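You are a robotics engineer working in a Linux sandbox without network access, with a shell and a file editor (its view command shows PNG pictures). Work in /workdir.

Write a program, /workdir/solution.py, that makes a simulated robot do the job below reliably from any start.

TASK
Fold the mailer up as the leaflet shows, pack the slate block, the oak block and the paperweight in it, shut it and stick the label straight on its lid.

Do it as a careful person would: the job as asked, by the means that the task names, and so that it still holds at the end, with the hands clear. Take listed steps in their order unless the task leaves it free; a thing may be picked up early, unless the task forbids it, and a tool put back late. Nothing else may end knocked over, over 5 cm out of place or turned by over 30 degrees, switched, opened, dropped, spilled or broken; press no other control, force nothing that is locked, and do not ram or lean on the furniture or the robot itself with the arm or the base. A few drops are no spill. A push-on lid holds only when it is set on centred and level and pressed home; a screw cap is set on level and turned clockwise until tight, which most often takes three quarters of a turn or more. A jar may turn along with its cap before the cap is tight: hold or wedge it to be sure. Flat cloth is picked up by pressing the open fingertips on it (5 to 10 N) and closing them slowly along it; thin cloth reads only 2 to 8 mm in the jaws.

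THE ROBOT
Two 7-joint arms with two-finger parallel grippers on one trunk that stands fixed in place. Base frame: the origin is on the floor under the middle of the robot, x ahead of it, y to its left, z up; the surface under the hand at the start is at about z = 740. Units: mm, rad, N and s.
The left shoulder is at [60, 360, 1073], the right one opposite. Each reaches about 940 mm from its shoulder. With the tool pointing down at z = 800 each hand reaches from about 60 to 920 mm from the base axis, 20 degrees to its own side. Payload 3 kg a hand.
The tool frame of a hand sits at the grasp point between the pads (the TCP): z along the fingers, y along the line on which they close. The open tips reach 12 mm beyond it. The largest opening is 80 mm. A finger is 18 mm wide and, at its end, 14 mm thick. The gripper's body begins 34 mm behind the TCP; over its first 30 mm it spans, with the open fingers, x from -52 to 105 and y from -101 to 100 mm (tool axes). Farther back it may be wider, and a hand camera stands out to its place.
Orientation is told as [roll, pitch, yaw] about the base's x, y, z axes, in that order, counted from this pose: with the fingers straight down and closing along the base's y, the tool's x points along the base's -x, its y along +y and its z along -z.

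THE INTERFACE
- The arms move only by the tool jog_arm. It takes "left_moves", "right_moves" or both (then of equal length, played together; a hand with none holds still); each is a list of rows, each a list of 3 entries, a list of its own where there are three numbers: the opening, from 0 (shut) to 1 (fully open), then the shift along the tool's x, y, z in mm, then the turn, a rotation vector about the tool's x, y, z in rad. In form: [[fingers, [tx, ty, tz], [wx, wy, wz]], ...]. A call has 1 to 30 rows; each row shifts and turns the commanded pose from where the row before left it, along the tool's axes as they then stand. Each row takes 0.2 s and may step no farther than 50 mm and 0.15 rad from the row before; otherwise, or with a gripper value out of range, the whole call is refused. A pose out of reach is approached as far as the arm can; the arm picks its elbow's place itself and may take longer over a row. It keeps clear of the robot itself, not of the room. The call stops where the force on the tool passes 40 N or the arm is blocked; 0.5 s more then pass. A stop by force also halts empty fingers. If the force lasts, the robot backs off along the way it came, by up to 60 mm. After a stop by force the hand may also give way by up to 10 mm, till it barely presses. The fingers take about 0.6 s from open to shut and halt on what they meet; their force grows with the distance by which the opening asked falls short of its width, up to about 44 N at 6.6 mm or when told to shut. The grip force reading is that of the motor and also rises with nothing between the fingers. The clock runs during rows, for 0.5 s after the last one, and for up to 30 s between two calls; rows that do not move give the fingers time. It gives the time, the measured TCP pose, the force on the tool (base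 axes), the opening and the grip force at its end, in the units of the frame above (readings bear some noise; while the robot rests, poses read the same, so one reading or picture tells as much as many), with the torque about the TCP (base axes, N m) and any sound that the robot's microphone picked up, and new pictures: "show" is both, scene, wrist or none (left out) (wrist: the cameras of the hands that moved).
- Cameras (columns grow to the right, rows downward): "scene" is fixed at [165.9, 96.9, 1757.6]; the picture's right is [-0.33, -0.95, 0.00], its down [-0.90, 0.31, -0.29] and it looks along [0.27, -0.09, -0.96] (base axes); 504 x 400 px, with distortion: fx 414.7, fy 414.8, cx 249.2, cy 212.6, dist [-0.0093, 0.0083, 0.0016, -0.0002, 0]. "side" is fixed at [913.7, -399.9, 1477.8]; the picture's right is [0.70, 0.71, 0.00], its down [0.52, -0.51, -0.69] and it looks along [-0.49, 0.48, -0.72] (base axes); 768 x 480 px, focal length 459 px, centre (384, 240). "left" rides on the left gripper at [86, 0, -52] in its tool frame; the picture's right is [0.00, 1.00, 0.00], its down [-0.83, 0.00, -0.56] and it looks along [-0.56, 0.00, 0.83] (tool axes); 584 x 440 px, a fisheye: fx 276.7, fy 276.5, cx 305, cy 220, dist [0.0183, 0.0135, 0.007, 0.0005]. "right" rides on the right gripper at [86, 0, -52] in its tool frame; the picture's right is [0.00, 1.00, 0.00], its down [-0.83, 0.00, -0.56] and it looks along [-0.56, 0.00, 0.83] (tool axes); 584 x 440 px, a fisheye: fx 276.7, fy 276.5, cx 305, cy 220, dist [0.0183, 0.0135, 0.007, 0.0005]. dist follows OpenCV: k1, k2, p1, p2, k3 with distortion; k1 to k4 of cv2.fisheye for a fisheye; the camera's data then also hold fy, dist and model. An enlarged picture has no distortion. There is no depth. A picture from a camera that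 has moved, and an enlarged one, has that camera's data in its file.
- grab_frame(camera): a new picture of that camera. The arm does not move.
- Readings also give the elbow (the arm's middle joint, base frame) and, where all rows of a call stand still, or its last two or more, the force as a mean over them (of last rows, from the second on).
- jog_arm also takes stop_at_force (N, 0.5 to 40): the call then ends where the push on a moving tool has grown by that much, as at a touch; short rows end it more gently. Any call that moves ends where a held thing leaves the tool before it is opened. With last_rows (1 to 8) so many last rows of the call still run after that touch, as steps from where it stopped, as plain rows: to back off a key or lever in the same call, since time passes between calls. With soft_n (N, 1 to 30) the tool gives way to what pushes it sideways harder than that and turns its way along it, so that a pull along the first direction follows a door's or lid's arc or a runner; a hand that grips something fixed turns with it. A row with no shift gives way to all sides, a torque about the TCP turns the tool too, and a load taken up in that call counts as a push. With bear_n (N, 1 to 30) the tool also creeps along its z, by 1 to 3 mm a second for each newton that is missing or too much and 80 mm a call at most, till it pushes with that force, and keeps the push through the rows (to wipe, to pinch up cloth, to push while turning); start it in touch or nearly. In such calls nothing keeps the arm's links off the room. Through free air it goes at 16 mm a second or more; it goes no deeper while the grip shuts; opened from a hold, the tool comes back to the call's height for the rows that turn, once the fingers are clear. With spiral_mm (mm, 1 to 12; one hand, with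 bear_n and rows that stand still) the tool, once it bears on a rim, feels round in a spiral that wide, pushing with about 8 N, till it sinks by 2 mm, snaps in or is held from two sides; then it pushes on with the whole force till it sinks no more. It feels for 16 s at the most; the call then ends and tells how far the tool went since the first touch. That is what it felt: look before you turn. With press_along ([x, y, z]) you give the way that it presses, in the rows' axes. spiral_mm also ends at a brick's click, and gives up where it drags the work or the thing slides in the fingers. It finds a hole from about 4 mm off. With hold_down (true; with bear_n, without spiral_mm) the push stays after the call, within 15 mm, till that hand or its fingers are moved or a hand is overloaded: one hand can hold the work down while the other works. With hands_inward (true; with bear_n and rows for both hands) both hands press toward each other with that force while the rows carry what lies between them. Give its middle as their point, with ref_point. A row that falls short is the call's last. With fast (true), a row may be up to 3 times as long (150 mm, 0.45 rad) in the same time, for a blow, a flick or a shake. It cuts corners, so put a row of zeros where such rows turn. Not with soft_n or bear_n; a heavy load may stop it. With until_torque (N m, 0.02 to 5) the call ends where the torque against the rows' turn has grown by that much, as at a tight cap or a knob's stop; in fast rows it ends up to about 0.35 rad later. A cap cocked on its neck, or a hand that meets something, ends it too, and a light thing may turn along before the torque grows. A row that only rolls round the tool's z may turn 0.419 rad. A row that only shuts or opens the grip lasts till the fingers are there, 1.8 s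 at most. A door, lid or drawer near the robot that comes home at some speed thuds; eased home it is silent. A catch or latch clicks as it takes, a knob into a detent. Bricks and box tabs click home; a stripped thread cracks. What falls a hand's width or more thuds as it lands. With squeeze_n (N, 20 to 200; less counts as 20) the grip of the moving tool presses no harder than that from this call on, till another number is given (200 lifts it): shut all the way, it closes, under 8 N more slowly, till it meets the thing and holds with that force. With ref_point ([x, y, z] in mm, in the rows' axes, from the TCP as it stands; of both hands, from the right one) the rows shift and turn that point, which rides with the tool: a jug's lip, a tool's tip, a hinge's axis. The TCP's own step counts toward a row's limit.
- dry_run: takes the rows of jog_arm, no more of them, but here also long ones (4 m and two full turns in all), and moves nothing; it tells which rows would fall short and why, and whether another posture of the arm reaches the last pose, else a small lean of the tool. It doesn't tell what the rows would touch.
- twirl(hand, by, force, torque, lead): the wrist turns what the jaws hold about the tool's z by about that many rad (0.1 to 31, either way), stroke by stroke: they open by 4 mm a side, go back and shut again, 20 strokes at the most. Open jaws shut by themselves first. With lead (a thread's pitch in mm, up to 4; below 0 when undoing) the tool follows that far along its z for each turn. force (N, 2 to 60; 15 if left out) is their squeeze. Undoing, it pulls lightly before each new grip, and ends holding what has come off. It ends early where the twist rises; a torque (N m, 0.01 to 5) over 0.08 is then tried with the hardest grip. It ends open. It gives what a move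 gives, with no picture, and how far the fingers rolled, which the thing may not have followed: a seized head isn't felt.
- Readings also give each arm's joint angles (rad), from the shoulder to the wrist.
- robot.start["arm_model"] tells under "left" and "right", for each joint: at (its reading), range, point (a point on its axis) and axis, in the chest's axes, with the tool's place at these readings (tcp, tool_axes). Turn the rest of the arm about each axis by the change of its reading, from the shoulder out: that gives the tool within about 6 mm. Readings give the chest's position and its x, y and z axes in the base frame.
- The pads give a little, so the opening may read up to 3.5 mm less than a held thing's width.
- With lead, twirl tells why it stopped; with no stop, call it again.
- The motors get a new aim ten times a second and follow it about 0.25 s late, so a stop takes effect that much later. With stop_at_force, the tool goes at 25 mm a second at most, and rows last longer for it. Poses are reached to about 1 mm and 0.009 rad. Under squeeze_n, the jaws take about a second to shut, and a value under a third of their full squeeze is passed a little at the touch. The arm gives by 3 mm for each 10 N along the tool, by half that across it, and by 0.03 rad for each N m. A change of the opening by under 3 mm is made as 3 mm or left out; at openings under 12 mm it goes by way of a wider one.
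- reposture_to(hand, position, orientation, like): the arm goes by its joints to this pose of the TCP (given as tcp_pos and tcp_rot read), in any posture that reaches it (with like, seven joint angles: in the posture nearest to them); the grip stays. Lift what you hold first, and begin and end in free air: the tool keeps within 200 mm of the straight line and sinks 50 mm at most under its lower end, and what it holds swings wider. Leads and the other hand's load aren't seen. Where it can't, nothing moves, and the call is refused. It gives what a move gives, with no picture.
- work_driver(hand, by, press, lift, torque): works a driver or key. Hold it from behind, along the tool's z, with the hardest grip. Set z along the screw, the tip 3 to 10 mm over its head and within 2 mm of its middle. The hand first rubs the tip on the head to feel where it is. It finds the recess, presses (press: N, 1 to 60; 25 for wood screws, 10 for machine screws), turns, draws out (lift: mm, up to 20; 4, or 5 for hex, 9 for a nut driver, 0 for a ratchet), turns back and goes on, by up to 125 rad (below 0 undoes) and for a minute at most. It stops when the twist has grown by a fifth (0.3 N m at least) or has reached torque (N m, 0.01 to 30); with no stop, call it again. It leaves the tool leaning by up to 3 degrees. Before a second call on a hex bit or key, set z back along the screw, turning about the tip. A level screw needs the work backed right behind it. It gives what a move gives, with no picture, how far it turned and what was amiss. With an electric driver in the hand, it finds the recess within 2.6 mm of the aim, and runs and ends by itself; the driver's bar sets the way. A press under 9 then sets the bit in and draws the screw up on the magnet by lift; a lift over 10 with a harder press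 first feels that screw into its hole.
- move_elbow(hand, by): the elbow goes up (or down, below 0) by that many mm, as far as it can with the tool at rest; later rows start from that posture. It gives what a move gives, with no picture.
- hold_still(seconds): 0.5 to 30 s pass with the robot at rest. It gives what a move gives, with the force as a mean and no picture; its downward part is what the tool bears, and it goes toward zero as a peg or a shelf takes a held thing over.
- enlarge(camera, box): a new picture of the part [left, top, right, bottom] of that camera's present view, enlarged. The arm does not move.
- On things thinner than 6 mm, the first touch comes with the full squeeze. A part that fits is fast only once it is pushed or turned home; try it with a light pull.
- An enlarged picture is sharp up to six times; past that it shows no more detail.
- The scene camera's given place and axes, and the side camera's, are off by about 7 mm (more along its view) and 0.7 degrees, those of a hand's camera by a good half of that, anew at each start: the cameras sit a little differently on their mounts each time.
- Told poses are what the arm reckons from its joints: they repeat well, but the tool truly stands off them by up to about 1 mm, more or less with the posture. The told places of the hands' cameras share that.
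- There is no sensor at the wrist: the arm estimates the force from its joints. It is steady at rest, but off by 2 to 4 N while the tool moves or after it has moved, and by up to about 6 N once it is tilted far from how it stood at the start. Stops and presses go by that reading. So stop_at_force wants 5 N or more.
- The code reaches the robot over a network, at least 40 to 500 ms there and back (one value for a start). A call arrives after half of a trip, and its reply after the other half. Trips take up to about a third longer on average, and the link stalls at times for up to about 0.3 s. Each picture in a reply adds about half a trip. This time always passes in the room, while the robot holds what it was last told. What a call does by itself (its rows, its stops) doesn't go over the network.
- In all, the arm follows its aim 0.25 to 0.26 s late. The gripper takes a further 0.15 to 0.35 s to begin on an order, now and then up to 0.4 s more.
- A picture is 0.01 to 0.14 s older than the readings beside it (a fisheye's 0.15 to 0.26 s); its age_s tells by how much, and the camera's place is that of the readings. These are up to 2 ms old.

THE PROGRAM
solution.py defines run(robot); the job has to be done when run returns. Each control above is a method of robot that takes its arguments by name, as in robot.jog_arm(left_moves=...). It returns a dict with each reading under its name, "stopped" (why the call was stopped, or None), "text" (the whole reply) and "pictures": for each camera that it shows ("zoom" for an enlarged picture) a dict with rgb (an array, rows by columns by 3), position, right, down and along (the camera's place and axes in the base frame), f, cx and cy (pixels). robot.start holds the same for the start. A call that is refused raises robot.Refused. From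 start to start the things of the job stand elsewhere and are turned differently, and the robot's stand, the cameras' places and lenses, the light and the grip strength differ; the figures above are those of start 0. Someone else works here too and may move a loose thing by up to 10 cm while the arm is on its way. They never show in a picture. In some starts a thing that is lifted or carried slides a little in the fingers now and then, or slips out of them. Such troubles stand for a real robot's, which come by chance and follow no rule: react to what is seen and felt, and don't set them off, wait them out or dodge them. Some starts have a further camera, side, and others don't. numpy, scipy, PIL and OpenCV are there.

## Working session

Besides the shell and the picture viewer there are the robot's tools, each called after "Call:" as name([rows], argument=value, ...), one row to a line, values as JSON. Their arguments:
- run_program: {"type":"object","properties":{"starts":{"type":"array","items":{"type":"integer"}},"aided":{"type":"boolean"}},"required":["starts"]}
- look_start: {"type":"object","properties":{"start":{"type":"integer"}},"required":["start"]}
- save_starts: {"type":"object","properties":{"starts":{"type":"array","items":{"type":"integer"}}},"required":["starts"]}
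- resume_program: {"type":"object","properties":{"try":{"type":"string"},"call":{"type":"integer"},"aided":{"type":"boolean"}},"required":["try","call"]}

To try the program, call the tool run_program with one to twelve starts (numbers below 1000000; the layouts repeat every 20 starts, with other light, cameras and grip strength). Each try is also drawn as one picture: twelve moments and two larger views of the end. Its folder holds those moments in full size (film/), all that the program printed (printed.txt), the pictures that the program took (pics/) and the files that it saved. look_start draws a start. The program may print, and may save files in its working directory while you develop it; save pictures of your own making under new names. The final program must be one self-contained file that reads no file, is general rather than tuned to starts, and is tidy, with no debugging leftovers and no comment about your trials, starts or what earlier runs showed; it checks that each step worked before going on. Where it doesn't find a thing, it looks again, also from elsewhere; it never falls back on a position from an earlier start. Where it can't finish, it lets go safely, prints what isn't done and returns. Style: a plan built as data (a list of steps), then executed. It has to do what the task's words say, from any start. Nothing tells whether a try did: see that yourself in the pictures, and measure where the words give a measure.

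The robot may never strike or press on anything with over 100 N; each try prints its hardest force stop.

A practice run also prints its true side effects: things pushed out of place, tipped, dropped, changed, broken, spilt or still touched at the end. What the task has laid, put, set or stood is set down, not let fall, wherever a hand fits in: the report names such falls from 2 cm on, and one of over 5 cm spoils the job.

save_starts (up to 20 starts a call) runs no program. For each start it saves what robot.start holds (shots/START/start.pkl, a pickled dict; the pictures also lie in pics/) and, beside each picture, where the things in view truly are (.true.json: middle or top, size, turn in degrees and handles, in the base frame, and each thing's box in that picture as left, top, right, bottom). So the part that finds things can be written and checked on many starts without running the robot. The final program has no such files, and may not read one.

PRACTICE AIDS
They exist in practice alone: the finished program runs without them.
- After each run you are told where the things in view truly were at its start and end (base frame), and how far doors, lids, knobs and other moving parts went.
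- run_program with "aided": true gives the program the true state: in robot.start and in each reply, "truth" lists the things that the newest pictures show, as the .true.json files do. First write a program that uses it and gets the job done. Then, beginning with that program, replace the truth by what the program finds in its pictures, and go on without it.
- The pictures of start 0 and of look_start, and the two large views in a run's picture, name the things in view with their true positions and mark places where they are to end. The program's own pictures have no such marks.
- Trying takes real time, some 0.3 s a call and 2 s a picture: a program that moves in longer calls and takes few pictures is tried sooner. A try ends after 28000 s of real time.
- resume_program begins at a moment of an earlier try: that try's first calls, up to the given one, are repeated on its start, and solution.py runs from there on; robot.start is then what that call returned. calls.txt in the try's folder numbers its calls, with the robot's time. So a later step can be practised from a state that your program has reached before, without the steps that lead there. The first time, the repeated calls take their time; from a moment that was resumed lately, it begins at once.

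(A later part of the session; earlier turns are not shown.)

Call:
resume_program(try="029_start8", call=39, aided=true)

```text
start 8: the program ran to its end; ended at 110 s after 14 calls; force stops 0; side effects: none; picture: runs/034_start8/film.png
truly, at the start (base frame, mm): mailer middle [555.0, 78.0, 741.0], turned -90.0 degrees; slate block middle [777.0, -94.0, 748.0], turned -9.0 degrees; mailer inside top [559.0, 78.0, 743.0], turned -90.0 degrees; oak block middle [777.0, -162.0, 748.0], turned 4.0 degrees; paperweight middle [607.0, -241.0, 749.0], turned -11.0 degrees; label middle [692.0, 383.0, 815.0], turned -107.0 degrees; mailer left front ear middle [473.0, 191.0, 741.0], turned to -0.0 degrees (shut 90.0, open 0.0); mailer left outer wall middle [556.0, 205.0, 741.0], turned to -0.0 degrees (shut 90.0, open 0.0); mailer left wall top middle [556.0, 242.0, 741.0], turned to -0.0 degrees (shut 90.0, open 0.0); mailer left inner wall middle [557.0, 278.0, 741.0], turned to -0.0 degrees (shut 90.0, open 0.0); mailer front wall middle [471.0, 78.0, 741.0], turned to 0.0 degrees (shut 90.0, open 0.0); mailer left back ear middle [640.0, 190.0, 741.0], turned to 0.0 degrees (shut 90.0, open 0.0); mailer back wall middle [640.0, 77.0, 741.0], turned to -0.0 degrees (shut 90.0, open 0.0); mailer right inner wall middle [554.0, -122.0, 741.0], turned to -0.0 degrees (shut 90.0, open 0.0); mailer right wall top middle [554.0, -86.0, 741.0], turned to -0.0 degrees (shut 90.0, open 0.0); mailer right outer wall middle [554.0, -49.0, 741.0], turned to -0.0 degrees (shut 90.0, open 0.0)
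truly, at the end (base frame, mm): mailer middle [460.0, 59.0, 742.0], turned -90.0 degrees; slate block middle [777.0, -94.0, 748.0], turned -9.0 degrees; mailer inside top [464.0, 59.0, 743.0], turned -90.0 degrees; oak block middle [777.0, -162.0, 748.0], turned 4.0 degrees; paperweight middle [607.0, -241.0, 749.0], turned -11.0 degrees; label middle [692.0, 383.0, 815.0], turned -107.0 degrees; mailer lid middle [628.0, 59.0, 741.0], turned to 0.0 degrees (shut 90.0, open 0.0); mailer back wall middle [545.0, 59.0, 742.0], turned to -0.0 degrees (shut 90.0, open 0.0); mailer tuck flap middle [707.0, 59.0, 748.0], turned to 12.3 degrees (shut 90.0, open 0.0); mailer left lid wing middle [628.0, 166.0, 742.0], turned to 0.2 degrees (shut 90.0, open 0.0); mailer right lid wing middle [628.0, -47.0, 742.0], turned to 0.2 degrees (shut 90.0, open 0.0); mailer left back ear middle [543.0, 172.0, 742.0], turned to 0.1 degrees (shut 90.0, open 0.0); mailer right back ear middle [544.0, -53.0, 742.0], turned to 0.1 degrees (shut 90.0, open 0.0); mailer left outer wall middle [460.0, 186.0, 742.0], turned to 0.0 degrees (shut 90.0, open 0.0); mailer front wall middle [403.0, 59.0, 774.0], turned to 80.0 degrees (shut 90.0, open 0.0); mailer right outer wall middle [460.0, -68.0, 742.0], turned to 0.0 degrees (shut 90.0, open 0.0)
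truly, parts that move: mailer left front ear turns from 90 (shut) to 0 (open) degrees: -0 at the start, -1 to -0 on the way, -1 at the end; mailer left outer wall turns from 90 (shut) to 0 (open) degrees: -0 at the start, -0 to -0 on the way, 0 at the end; mailer left wall top turns from 90 (shut) to 0 (open) degrees: -0 at the start, -0 to -0 on the way, -0 at the end; mailer left inner wall turns from 90 (shut) to 0 (open) degrees: -0 at the start, -0 to -0 on the way, -0 at the end; mailer front wall turns from 90 (shut) to 0 (open) degrees: 0 at the start, 0 to 80 on the way, 80 at the end; mailer left back ear turns from 90 (shut) to 0 (open) degrees: 0 at the start, 0 to 0.1 on the way, 0.1 at the end; mailer back wall turns from 90 (shut) to 0 (open) degrees: -0 at the start, -0 to -0 on the way, -0 at the end; mailer right inner wall turns from 90 (shut) to 0 (open) degrees: -0 at the start, -0 to -0 on the way, -0 at the end
   q l[-0.2, 1.1, 0.6, 1.4, -0.8, 0.9, -2.0] r[0.6, 0.8, 0.1, 1.7, -0.6, 0.4, 1.2]
dz 0.5 -0.5 t=100 [F=80] m[461  60 742],-90.0,0 l[1 2 1] r[ -7   5 -22]
N=6.7 t=102 [F=80] m[460  60 742],-90.0,0 l[ 0 -5  2] r[ -6   5 -22]
pr=7.9 t=102 [F=80 K=2] m[460  59 742],-90.0,0 l[  0 -11   2] r[ -6   6 -21]
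35 t=105 [F=80 K=33] m[460  59 742],-90.0,0 l[ 3 -9  0] r[ -5   6 -21]
rest t=107 [F=80 K=12] m[460  59 742],-90.0,0 l[3 3 0] r[ -5   6 -21]
NOTE 109.9 right hand out of reach, approached as far as the arm can: row 2 (row 2: the arm would meet the other arm; short by 14.0 mm and 0.0 rad)
ABORT t=110 [F=80 K=12] m[460  59 742],-90.0,0 l[3 3 0] r[-2 -1 -1]
   q l[-0.3, 1.2, 0.8, 1.4, -0.9, 1.0, -2.0] r[0.6, 0.8, 0.1, 1.7, -0.6, 0.5, 1.1]
```

```bash
cd /workdir; ls; ls tmp src; wc -l src/* tmp/base.py
```

```text
chk.py
exp.sh
fake.py
kin.py
lib.py
pics
runs
shots
solution.py
src
start0
tmp
vis0.py
src:
10_geo.py
15_model.py
20_arms.py

tmp:
a.png
b.png
base.py
d1.py
d2.py
dev.py
e1.py
e10.py
e11.py
e12.py
e13.py
e14.py
e15.py
e16.py
e17.py
e18.py
e19.py
e2.py
e3.py
e4.py
e5.py
e6.py
e7.py
e8.py
e9.py
geo.py
k1.py
k2.py
layouts.py
m.py
rect.npy
rect.py
sheet.py
sheet0.png
sheet1.png
  113 src/10_geo.py
   57 src/15_model.py
   70 src/20_arms.py
  160 tmp/base.py
  400 total
```

```bash
cd /workdir; cat src/10_geo.py src/15_model.py src/20_arms.py
```

```text
import cv2
import numpy as np
from scipy.optimize import least_squares
from scipy.spatial.transform import Rotation

X, Y, Z = np.eye(3)
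HANDS = ('left', 'right')


def unit(v):
    v = np.asarray(v, float)
    return v / np.linalg.norm(v)


def rot(axis, degrees):
    return Rotation.from_rotvec(unit(axis) * np.radians(degrees)).as_matrix()


def vec(*v):
    return np.array(v, float)


DOWN = np.diag([-1., 1., -1.])


def attitude(camera, lean=0., towards=0., roll=0.):
    """Tool axes of a hand that points down with its camera at the bearing `camera`, then has
    its wrist leant by `lean` towards the bearing `towards` (degrees, counted from x to y)."""
    return rot(rot(Z, towards) @ Y, lean) @ rot(Z, camera + 180 + roll) @ DOWN


# ---------------------------------------------------------------- the mailer
# Its frame: x along the long walls, y towards the lid, z up from the table.

BOARD = 3.


def mirrored(half):
    return half + [(-x, y) for x, y in half[::-1]]


def make_panels():
    """name: (parent, a point on the crease, the crease's axis, the outline on the flat blank)"""
    panels = {
        'floor': (None, (0, 0), X, mirrored([(93.3, -51.5), (93.3, 51.5)])),
        'front': ('floor', (0, -51.5), -X,
                  mirrored([(90, -51.5), (90, -118.3), (11, -118.3), (9, -112.5), (4, -108.3)])),
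        'back': ('floor', (0, 51.5), X, mirrored([(90, 51.5), (90, 118.3)])),
        'lid': ('back', (0, 118.3), X, mirrored([(82, 118.3), (82, 218)])),
        'tuck': ('lid', (0, 218), X, mirrored([(77.5, 218), (77.5, 260), (74, 270), (62, 279), (53, 280)])),
    }
    ear = [(90, 54.7), (132.5, 54.7), (137.5, 59.5), (137.5, 100), (112, 115), (90, 115.5)]
    wing = [(82, 121), (96, 126), (108, 132), (119, 141), (130, 153), (140, 165.5), (140, 192), (82, 213)]
    for s in (1, -1):
        def add(name, parent, crease, outline):
            panels[name, s] = (parent, (s * crease, 0), -s * Y, [(s * x, y) for x, y in outline])
        add('front ear', 'front', 90, [(x, -y) for x, y in ear])
        add('back ear', 'back', 90, ear)
        add('outer', 'floor', 93.3, [(93.3, -53), (160.3, -53), (160.3, 53), (93.3, 53)])
        add('rim', ('outer', s), 160.3, [(160.3, -50), (167.1, -50), (167.1, 50), (160.3, 50)])
        add('inner', ('rim', s), 167.1, [(167.1, -48.5), (232.5, -45.3), (232.5, 45.3), (167.1, 48.5)])
        add('wing', 'lid', 82, wing)
    return panels


PANELS = make_panels()


def panel_frame(name, angles):
    """(R, t) that takes points of the flat blank on this panel to where they are once folded."""
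    parent, point, axis, _ = PANELS[name]
    if parent is None:
        return np.eye(3), np.zeros(3)
    R, t = panel_frame(parent, angles)
    turn, pivot = rot(axis, angles.get(name, 0.)), vec(*point, BOARD / 2)
    return R @ turn, t + R @ (pivot - turn @ pivot)


def on_panel(name, angles, x, y, z=0.):
    R, t = panel_frame(name, angles)
    return t + R @ vec(x, y, z)


# ---------------------------------------------------------------- the fingers

FULL = 80.


def fingertip(opening, finger):
    """Middle and corners of a finger's end in the tool frame; finger is +1 or -1, or 0 for both."""
    ys = (finger * opening / 2, finger * (opening / 2 + 14)) if finger else (-opening / 2 - 14, opening / 2 + 14)
    corners = np.array([(x, y, 12.) for x in (-8.7, 8.7) for y in ys])
    return corners.mean(0), corners


def tip_at(point, push, R, opening=0., finger=0):
    """The hand's pose whose fingertip touches, at `point`, a face that it pushes along `push`."""
    middle, corners = fingertip(opening, finger)
    reach = ((corners - middle) @ R.T @ push).max()
    return point - reach * push - R @ middle, R, opening


def finger_towards(R, direction):
    return 1 if R[:, 1] @ direction > 0 else -1


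def push_edge(edge, outward, push, R, depth, opening=0., finger=0, press=0.):
    """The pose that pushes a panel from behind, the fingertip `depth` past its free edge."""
    z = R[:, 2]
    if z @ push >= 0:
        return tip_at(edge - depth * outward + press * push, push, R, opening, finger)
    across = unit(np.cross(z, np.cross(outward, push)))
    return tip_at(edge + depth * z + press * across, across, R, opening, finger)


# ---------------------------------------------------------------- a model of the arms

def turn_matrix(axis, angle):
    K = np.array([[0, -axis[2], axis[1]], [axis[2], 0, -axis[0]], [-axis[1], axis[0], 0]])
    return np.eye(3) + np.sin(angle) * K + (1 - np.cos(angle)) * K @ K


class Linkage:
    """Tells which posture an arm takes along a path, and where its links then are."""

    def __init__(self, start, hand):
        model, chest = start['arm_model'][hand], vec(*start['chest position'])
        self.at, self.range = np.array(model['at']), np.array(model['range'])
        self.points = np.array(model['point']) + chest
        self.axes = np.array([unit(a) for a in model['axis']])
        self.tcp, self.tool = np.array(model['tcp']) + chest, np.array(model['tool_axes']).T

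    def forward(self, q):
        R, t, points, axes = np.eye(3), np.zeros(3), [], []
        for point, axis, change in zip(self.points, self.axes, q - self.at):
            points.append(R @ point + t)
            axes.append(R @ axis)
            turn = turn_matrix(axes[-1], change)
            R, t = turn @ R, turn @ (t - points[-1]) + points[-1]
        return R @ self.tcp + t, R @ self.tool, np.array(points), np.array(axes)

    def follow(self, q, p, R):
        """The joints after the least change that takes the tool to a pose nearby."""
        for _ in range(3):
            tcp, tool, points, axes = self.forward(q)
            off = R @ tool.T
            error = np.r_[(p - tcp) / 300, vec(off[2, 1] - off[1, 2], off[0, 2] - off[2, 0], off[1, 0] - off[0, 1]) / 2]
            J = np.vstack([np.cross(axes, tcp - points).T / 300, axes.T])
            q = q + J.T @ np.linalg.solve(J @ J.T + 1e-3 * np.eye(6), error)
        return q

    def slack(self, q):
        """How far the joints are from their ends, and the elbow from being straight (rad)."""
        return min((q - self.range[:, 0]).min(), (self.range[:, 1] - q).min(), q[3] - .62)

    def balls(self, q):
        """Rows of x, y, z and radius that cover the arm from its elbow on."""
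        tcp, tool, points, axes = self.forward(q)
        (x, y, z), elbow, wrist, hub = tool.T, points[3], points[4], axes[5]
        back = axes[4] * np.sign(axes[4] @ (elbow - wrist))
        rods = [(elbow - 55 * axes[3], elbow + 55 * axes[3], 58, 3), (wrist + 210 * back, elbow, 60, 4),
                (wrist + 90 * hub + 30 * back, wrist + 50 * hub + 200 * back, 36, 5), (wrist, wrist + 80 * hub, 52, 3),
                (wrist, tcp - 207 * z, 48, 3), (tcp - 245 * z, tcp - 140 * z, 46, 4),
                (tcp - 62 * z - 75 * y, tcp - 62 * z + 75 * y, 28, 7), (tcp - 60 * z + 93 * x, tcp - 100 * z + 35 * x, 18, 4),
                (tcp - 62 * z - 32 * x, tcp - 62 * z, 22, 2)]
        return np.vstack([np.c_[np.linspace(a, b, count), np.full(count, r)] for a, b, r, count in rods])


def gap_between(a, b):
    return (np.linalg.norm(a[:, None, :3] - b[None, :, :3], axis=2) - a[:, None, 3] - b[None, :, 3]).min()


# ---------------------------------------------------------------- moving the arms

class Arms:
    """Moves by waypoints (position, tool axes, opening in mm), given in the base frame."""

    def __init__(self, robot):
        self.robot, self.last = robot, robot.start
        self.aim = {h: (*self.pose(h), FULL if self.width(h) > 78 else self.width(h)) for h in HANDS}

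    def pose(self, hand):
        R = Rotation.from_euler('xyz', self.last[hand + '_tcp_rot']).as_matrix() @ DOWN
        return vec(*self.last[hand + '_tcp_pos']), R

    def force(self, hand):
        return vec(*self.last[hand + '_wrist_force'])

    def width(self, hand):
        return self.last[hand + '_gripper_width']

    def miss(self, hand):
        return self.pose(hand)[0] - self.aim[hand][0]

    def take_pose_as_aim(self, hand):
        self.aim[hand] = (*self.pose(hand), self.aim[hand][2])

    def rows(self, paths, step, turn):
        """Rows for jog_arm, and the aim that each of them leaves, for both hands in step."""
        rows, aims, now = {h: [] for h in paths}, {h: [] for h in paths}, dict(self.aim)
        for i in range(max(map(len, paths.values()))):
            goals, count = {}, 1
            for h, path in paths.items():
                given = (*path[min(i, len(path) - 1)], None, None)
                p, R, opening = (now[h][k] if given[k] is None else given[k] for k in range(3))
                twist = Rotation.from_matrix(now[h][1].T @ R).as_rotvec()
                goals[h] = p - now[h][0], twist, opening
                count = max(count, int(np.ceil(max(np.linalg.norm(goals[h][0]) / step,
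                                                   np.linalg.norm(twist) / turn) - 1e-6)))
            for h, (shift, twist, opening) in goals.items():
                for _ in range(count):
                    p, R, _ = now[h]
                    rows[h].append([float(np.clip(opening / FULL, 0, 1)), (R.T @ shift / count).tolist(),
                                    (twist / count).tolist()])
                    now[h] = p + shift / count, R @ Rotation.from_rotvec(twist / count).as_matrix(), opening
                    aims[h].append(now[h])
        return rows, aims

    def go(self, paths, step=45., turn=.145, **options):
        """Plays the waypoints of one hand or both, `step` mm a row. Returns why it stopped, or None."""
        paths = {h: p if isinstance(p, list) else [p] for h, p in paths.items()}
        rows, aims = self.rows(paths, step, turn)
        total = len(rows[next(iter(rows))])
        for first in range(0, total, 30):
            end = min(first + 30, total)
            self.last = self.robot.jog_arm(**{h + '_moves': rows[h][first:end] for h in rows}, **options)
            for h in rows:
                self.aim[h] = aims[h][end - 1]
            self.note()
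            if self.last['stopped']:
                for h in rows:
                    self.take_pose_as_aim(h)
                return self.last['stopped']
        return None

    def note(self):
        pass

    def wait(self, seconds):
        self.last = self.robot.hold_still(seconds=seconds)
```

```bash
cd /workdir; cat tmp/base.py; cat tmp/e19.py; cat tmp/dev.py; cat exp.sh
```

```text
TABLE = 740.
class Abort(Exception): pass
def sh(w, *d): return (w[0] + vec(*d), *w[1:])
HAND = {1: 'right', -1: 'left'}
def bearing(R):
    """The camera's bearing once the hand is stood upright, within the wrist's range."""
    axis = np.cross(R[:, 2], -Z)
    if np.linalg.norm(axis) > 1e-6:
        R = rot(axis, np.degrees(np.arccos(np.clip(-R[2, 2], -1, 1)))) @ R
    return (np.degrees(np.arctan2(R[1, 0], R[0, 0])) + 45) % 360 - 45
class Job:
    def __init__(s, robot):
        s.arms = Arms(robot); s.robot = robot; s.locate(); s.safe = 150
    def locate(s):
        m = things(s.arms.last)['mailer']; s.c = vec(*m['centre'][:2], TABLE); s.Rm = rot(Z, m['yaw']); s.yaw = m['yaw']
    def W(s, w):
        p, R, o = (*w, None, None)[:3]
        return (None if p is None else s.c + s.Rm @ p, None if R is None else s.Rm @ R, o)
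    def M(s, w): return s.Rm.T @ (w[0] - s.c), s.Rm.T @ w[1], w[2]
    def go(s, paths, step=45., **kw):
        r = s.arms.go({h: [s.W(w) for w in (p if isinstance(p, list) else [p])] for h, p in paths.items()}, step, **kw)
        if 'out of reach' in s.arms.last['text'] or (r and 'as much as was asked' not in r): s.log('ABORT'); s.q(); raise Abort()
        return r
    def aim(s, h): return s.M(s.arms.aim[h])
    def at(s, h): return s.Rm.T @ (s.arms.pose(h)[0] - s.c)
    def push(s, h): return -s.Rm.T @ s.arms.force(h)
    def log(s, t):
        a = s.arms; m = things(a.last).get('mailer', {})
        print(f"{t} t={a.last['t']:.0f} [{ang(a.last)}] m{np.round(m.get('centre', [0])).astype(int)},{m.get('yaw')},{m.get('tilt')}", *(f"{h[0]}{np.round(s.push(h)).astype(int)}" for h in HANDS))
    def q(s): print('   q', *(f"{h[0]}{np.round(s.arms.last[h + '_joint angles'], 1).tolist()}" for h in HANDS))
    def route(s, h, w, safe=None):
        p, R, o = s.aim(h); top = s.safe if safe is None else safe
        a, b = vec(*p[:2], max(p[2], top)), vec(*w[0][:2], max(w[0][2], top))
        b0, b1 = bearing(s.Rm @ R), bearing(s.Rm @ w[1])
        mid = [((a + b) / 2, s.Rm.T @ attitude((b0 + b1) / 2), w[2])] if abs(b1 - b0) > 120 else []
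        return [(a, R, o), *mid, (b, w[1], w[2]), w]
    def travel(s, h, w, safe=None): s.go({h: s.route(h, w, safe)})
    def routes(s, goals):
        R = {h: s.route(h, w) for h, w in goals.items()}; n = max(map(len, R.values()))
        return {h: r[:1] * (n - len(r)) + r for h, r in R.items()}
    def home(s, *hands):
        s.go(s.routes({h: s.M((vec(480, 340 if h == 'left' else -280, 1040), attitude(180), FULL)) for h in hands or HANDS}))
    def reaches(s, paths):
        R = s.routes({h: p[0] for h, p in paths.items()})
        rows, _ = s.arms.rows({h: [s.W(w) for w in R[h] + p[1:]] for h, p in paths.items()}, 3000, 3.2)
        return 'every row is in reach' in s.robot.dry_run(**{h + '_moves': r for h, r in rows.items()})['text']
    def touch(s, h, w, reach=7):
        """Comes down on what is under the pose w; gives how much higher it is than thought."""
        s.go({h: sh(w, 0, 0, -reach)}, 2.5, stop_at_force=5)
        return s.at(h)[2] - w[0][2]
    def press(s, h, n, along=-Z, rate=2.8):
        f0 = s.push(h) @ along
        for _ in range(3):
            lack = n - s.push(h) @ along
            if lack < 3: break
            s.go({h: sh(s.aim(h), *(along * min(lack / rate, 7)))}, 2)
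def run(robot):
    try: main(Job(robot))
    except Abort: pass

def corner_at(point, R, inward):
    f = -finger_towards(R, inward)
    return point - R @ vec(np.sign(R[:, 0] @ inward) * 8.6, f * 40, 12), R, FULL
def floor_hold(x, turn): return tip_at(vec(x, 28, 3), -Z, attitude(-90 + turn, 33, 90 + turn), FULL)
def pairs(j):
    order = [('right', 'left', 1), ('right', 'left', -1), ('left', 'right', -1), ('left', 'right', 1)]
    return order if (j.yaw + 270) % 360 > 130 else order[2:] + order[:2]
def front1(j, N=12, P=24):
    j.home()
    def E(al, pr, m): return corner_at(on_panel('front', {'front': al}, 78 * m, -118.3 + pr, 0), attitude(-90 + 25 * m), Y)
    L, H, m, d = next((L, H, m, d) for L, H, m in pairs(j) for d in (0, 25, -25) if j.reaches({L: [E(0, -10, m), E(40, 10, m)], H: [floor_hold(30 * m, d)]}))
    print(L, m, d); hold = floor_hold(30 * m, d)
    j.go(j.routes({L: sh(E(0, -10, m), 0, 0, 6), H: sh(hold, 0, 0, 6)}))
    dz = j.touch(L, E(0, -10, m)); j.go({L: sh(E(0, -10, m), 0, 0, dz + 3)})
    dh = j.touch(H, hold); j.press(H, P)
    Q = lambda al, pr: sh(E(al, pr, m), 0, 0, dz + .4)
    j.go({L: [Q(0, -8), Q(0, -3)]}, 3); f0 = j.push(L); j.log(f'dz {dz:.1f} {dh:.1f}')
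    pr = 6; j.go({L: Q(0, pr)}, 1.5); n = (j.push(L) - f0)[1]; j.log(f'N={n:.1f}')
    pr = float(np.clip(pr + (N - n) / 1.3, 5, 16)); j.go({L: Q(0, pr)}, 1.5); j.log(f'pr={pr:.1f}')
    for al in (12, 24, 32, 40):
        j.go({L: [Q(x, pr) for x in (al - 4, al)]}, 3); j.log(al)
    j.go({L: [Q(30, pr - 2), Q(20, pr - 4), Q(14, 2), Q(14, -12), sh(Q(14, -12), 0, 0, 30)]}, 4); j.log('rest')
    j.go({H: sh(j.aim(H), 0, 0, 18)}, 4); j.locate()
def front2(j):
    j.home()
    def F(al, m, g, pr=None):
        R = attitude(-90 + m * g * np.interp(al, [90, 141], [25, 12]), 8, -90); A = {'front': al}; Rp, _ = panel_frame('front', A)
        x = 80 if g > 0 else np.interp(al, [40, 100], [35, 72])
        pr = np.interp(al, [30, 70, 90], [6, 4, 1.5]) if pr is None else pr
        return push_edge(on_panel('front', A, m * x, -118.3), -Rp[:, 1], Rp[:, 2], R, np.interp(al, [8, 14, 40, 80], [5, 8, 8, 12]), FULL, finger_towards(R, -X * m), pr)
    L, H, m, g, d = next((L, H, m, g, d) for L, H, m in pairs(j) for g in (1, -1) for d in (0, 25) if j.reaches({L: [F(a, m, g) for a in (8, 50, 90, 141)], H: [floor_hold(-40 * m, d * m)]}))
    print(L, m, g, d); hold = floor_hold(-40 * m, d * m); G = lambda al, pr=None: F(al, m, g, pr)
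    j.go(j.routes({L: sh(G(8, -10), 0, 0, 6), H: sh(hold, 0, 0, 6)}))
    j.touch(H, hold); j.press(H, 20)
    j.go({L: [G(8, -10), G(8)]}, 3); j.log('pre')
    j.go({L: [G(x) for x in (14, 22, 30)]}, 4); j.log(30)
    j.go({L: [G(x) for x in (40, 50, 60)]}, 6); j.log(60)
    j.go({L: [G(x) for x in range(70, 131, 10)]}, 10); j.log(130)
    j.go({L: G(141)}, 4); j.arms.wait(8); j.log(141)
    j.go({L: [G(x) for x in range(125, 64, -15)] + [sh(G(65), 0, -10, 0), sh(G(65), 0, -10, 60)]}, 14)
    j.go({H: sh(j.aim(H), 0, 0, 18)}, 4); j.log('front done'); j.locate()

def pinch(s, wall=80, lean=0, x=45, depth=20, opening=30):
    """Takes the front wall from above, the camera and the lean towards the side s."""
    A = {'front': wall}
    R = rot(X, 90 - wall) @ attitude(90 - 90 * s, lean, 90 - 90 * s)
    return on_panel('front', A, s * x, -118.3 + depth, 1.5), R, opening
def back_off(w, d): return (w[0] - d * w[1][:, 2], *w[1:])
def take(j, h, w):
    j.travel(h, back_off(w, 50)); j.go({h: w}, 15); j.go({h: (None, None, 0)}, squeeze_n=200)
def drag(j, h, x, y, yaw):
    w = j.aim(h); c0, y0 = j.c, j.yaw; dy = (yaw - y0 + 180) % 360 - 180; P = []
    for k in np.linspace(0, 1, 6):
        j.c = c0 + k * (vec(x, y, TABLE) - c0); j.Rm = rot(Z, y0 + k * dy); P.append(j.W(sh(w, 0, 0, 2)))
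    j.yaw = yaw
    j.go({h: [j.M(p) for p in P] + [w]}, 15, turn=.07); j.log('dragged')
def release(j, h):
    j.go({h: (None, None, 30)}); j.go({h: back_off(j.aim(h), 50)}, 20)

def tuck_edge(al, k, x, R, depth, finger, pr):
    A = {'back': al, 'lid': 11 * k, 'tuck': 4 * k}; Rp, _ = panel_frame('tuck', A)
    return push_edge(on_panel('tuck', A, x, 280), Rp[:, 1], Rp[:, 2], R, depth, FULL, finger, pr)
def back1(j, L='left', H='right', m=-1, N=11):
    hold = tip_at(vec(10 * m, 152, 3), -Z, attitude(-90, 17, -90), FULL); R = attitude(90 - 25 * m)
    def E(al, pr): return corner_at(on_panel('tuck', {'tuck': al}, 42 * m, 280 - pr, 0), R, -Y)
    j.go(j.routes({L: sh(E(0, -7), 0, 0, 6), H: sh(hold, 0, 0, 6)})); j.q()
    dz = j.touch(L, E(0, -7)); j.go({L: sh(E(0, -7), 0, 0, dz + 3)})
    dh = j.touch(H, hold); j.press(H, 24)
    Q = lambda *a: sh(E(*a), 0, 0, dz + .4)
    j.go({L: [Q(0, -6), Q(0, -3)]}, 3); f0 = j.push(L); j.log(f'dz {dz:.1f} {dh:.1f}')
    pr = 5; j.go({L: Q(0, pr)}, 1.5); n = -(j.push(L) - f0)[1]; j.log(f'N={n:.1f}')
    pr = float(np.clip(pr + (N - n) / 1.5, 7, 16)); j.go({L: Q(0, pr)}, 1.5); j.log(f'pr={pr:.1f}')
    j.go({L: [Q(x, pr) for x in range(5, 36, 5)]}, 6); j.log(35)
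    j.go({L: [Q(27, pr - 2), Q(20, pr - 4), Q(14, 2), Q(14, -12)]}, 6); j.log('rest')
    j.go({H: sh(j.aim(H), 0, 0, 18)}, 4); j.locate()
    hold = tip_at(vec(10 * m, -5, 3), -Z, attitude(-90, 14, 90), FULL)
    def B(al, pr=3, k=None):
        k = np.interp(al, [0, 12], [0, 1]) if k is None else k
        return sh(corner_at(on_panel('tuck', {'back': al, 'lid': 11 * k, 'tuck': 8 + 5 * k}, 42 * m, 280, 0), R, -Y), 0, -pr, -np.interp(al, [0, 6], [7.5, 20]) + dz)
    j.go({H: [sh(j.aim(H), 0, 0, 80), sh(j.aim(H), 0, -100, 80), sh(hold, 0, 0, 70), sh(hold, 0, 0, 6)]}, 30); j.touch(H, hold); j.press(H, 18)
    j.go({L: [sh(B(0, -8), 0, 0, 8), B(0, -8)]}, 10); j.go({L: B(0)}, 3); j.log('pre')
    for al in (3, 8, 15, 25, 35, 45):
        j.go({L: [B(al - 2), B(al)]}, 10); j.log(al)
    j.go({L: [B(35, 0, .7), B(25, 0, .4), B(17, -3, .3), B(17, -20, .3)]}, 15); j.log('rest')
    j.go({H: sh(j.aim(H), 0, 0, 18)}, 4); j.locate()
def flap_hold(s, x=180, lean=20): return tip_at(vec(s * x, 0, 3), -Z, attitude(90 - 90 * s, lean, 90 - 90 * s), 66)
def back2(j, L='left', H='right', s=1, top=138):
    hold = flap_hold(s, 175)
    def B(al, pr=2):
        R = attitude(-90, np.interp(al, [20, 50, 90, 130], [5, 15, 15, 5]), 90)
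        k = np.interp(al, [17, 45], [.2, .9]); A = {'back': al, 'lid': 11 * k, 'tuck': 8 + 5 * k}; Rp, _ = panel_frame('tuck', A)
        return push_edge(on_panel('tuck', A, -s * np.interp(al, [50, 100], [10, 35]), 280), Rp[:, 1], Rp[:, 2], R, 25, 30, 0, pr)
    j.go(j.routes({L: sh(B(17, -14), 0, 0, 0), H: sh(hold, 0, 0, 6)})); j.q()
    j.touch(H, hold); j.press(H, 18)
    j.go({L: B(17)}, 6); j.log('pre')
    for al in (30, 50, 70, 90, 110, 130):
        j.go({L: [B(al - 7), B(al)]}, 18); j.log(al)
    j.go({L: B(top)}, 8); j.arms.wait(8); j.log(top); j.q()
    j.go({L: [B(x) for x in range(130, 60, -10)] + [sh(B(65), 0, 20, 40)]}, 25); j.log('back done')
    j.go({H: sh(j.aim(H), 0, 0, 18)}, 4); j.locate(); j.safe = 270
def main(j):
    back1(j); j.home(); back2(j); j.home()

np.set_printoptions(precision=1, suppress=True, linewidth=200)
import pickle
QLOG = []
def _note(s):
    QLOG.append((s.last['t'], {h: (s.aim[h], s.last[h + '_joint angles']) for h in HANDS})); pickle.dump(QLOG, open('qlog.pkl', 'wb'))
    notes = [l for l in s.last['text'].split('\n') if not l.startswith(('t:', 'left_', 'right_', 'chest', 'stopped in', 'left joints', 'right joints', 'truth', 'picture', 'stops so far')) and l.strip()]
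    if notes: print('NOTE', s.last['t'], ' / '.join(notes)[:300])
    if s.last['stopped'] and 'as much as was asked' not in s.last['stopped']: print('STOP', s.last['t'], s.last['stopped'][:200])
Arms.note = _note
def things(r):
    t = r.get('truth') or []
    if isinstance(t, dict): t = t['things']
    return {x['name']: x for x in t}
SHORT = {'left':'l','right':'r','front':'F','back':'B','wall':'','ear':'e','outer':'O','inner':'I','top':'T','lid':'L','wing':'w','tuck':'K','flap':'','mailer':''}
def ang(r):
    o = {''.join(SHORT.get(w, w) for w in n.split()): x['now'] for n, x in things(r).items() if 'now' in x and n.startswith('mailer')}
    return ' '.join(f'{k}={v:.0f}' for k, v in sorted(o.items()) if abs(v) > 1.5)
def log(a, tag):
    m = things(a.last).get('mailer', {})
    print(f"{tag} t={a.last['t']} [{ang(a.last)}] m{m.get('centre')},{m.get('yaw')},{m.get('tilt')}", *(f"{h[0]}:F{a.force(h)} e{a.miss(h)}" for h in HANDS))
#!/bin/bash
cat /workdir/src/10_geo.py /workdir/src/15_model.py /workdir/src/20_arms.py /workdir/tmp/dev.py "$@" > /workdir/solution.py
```

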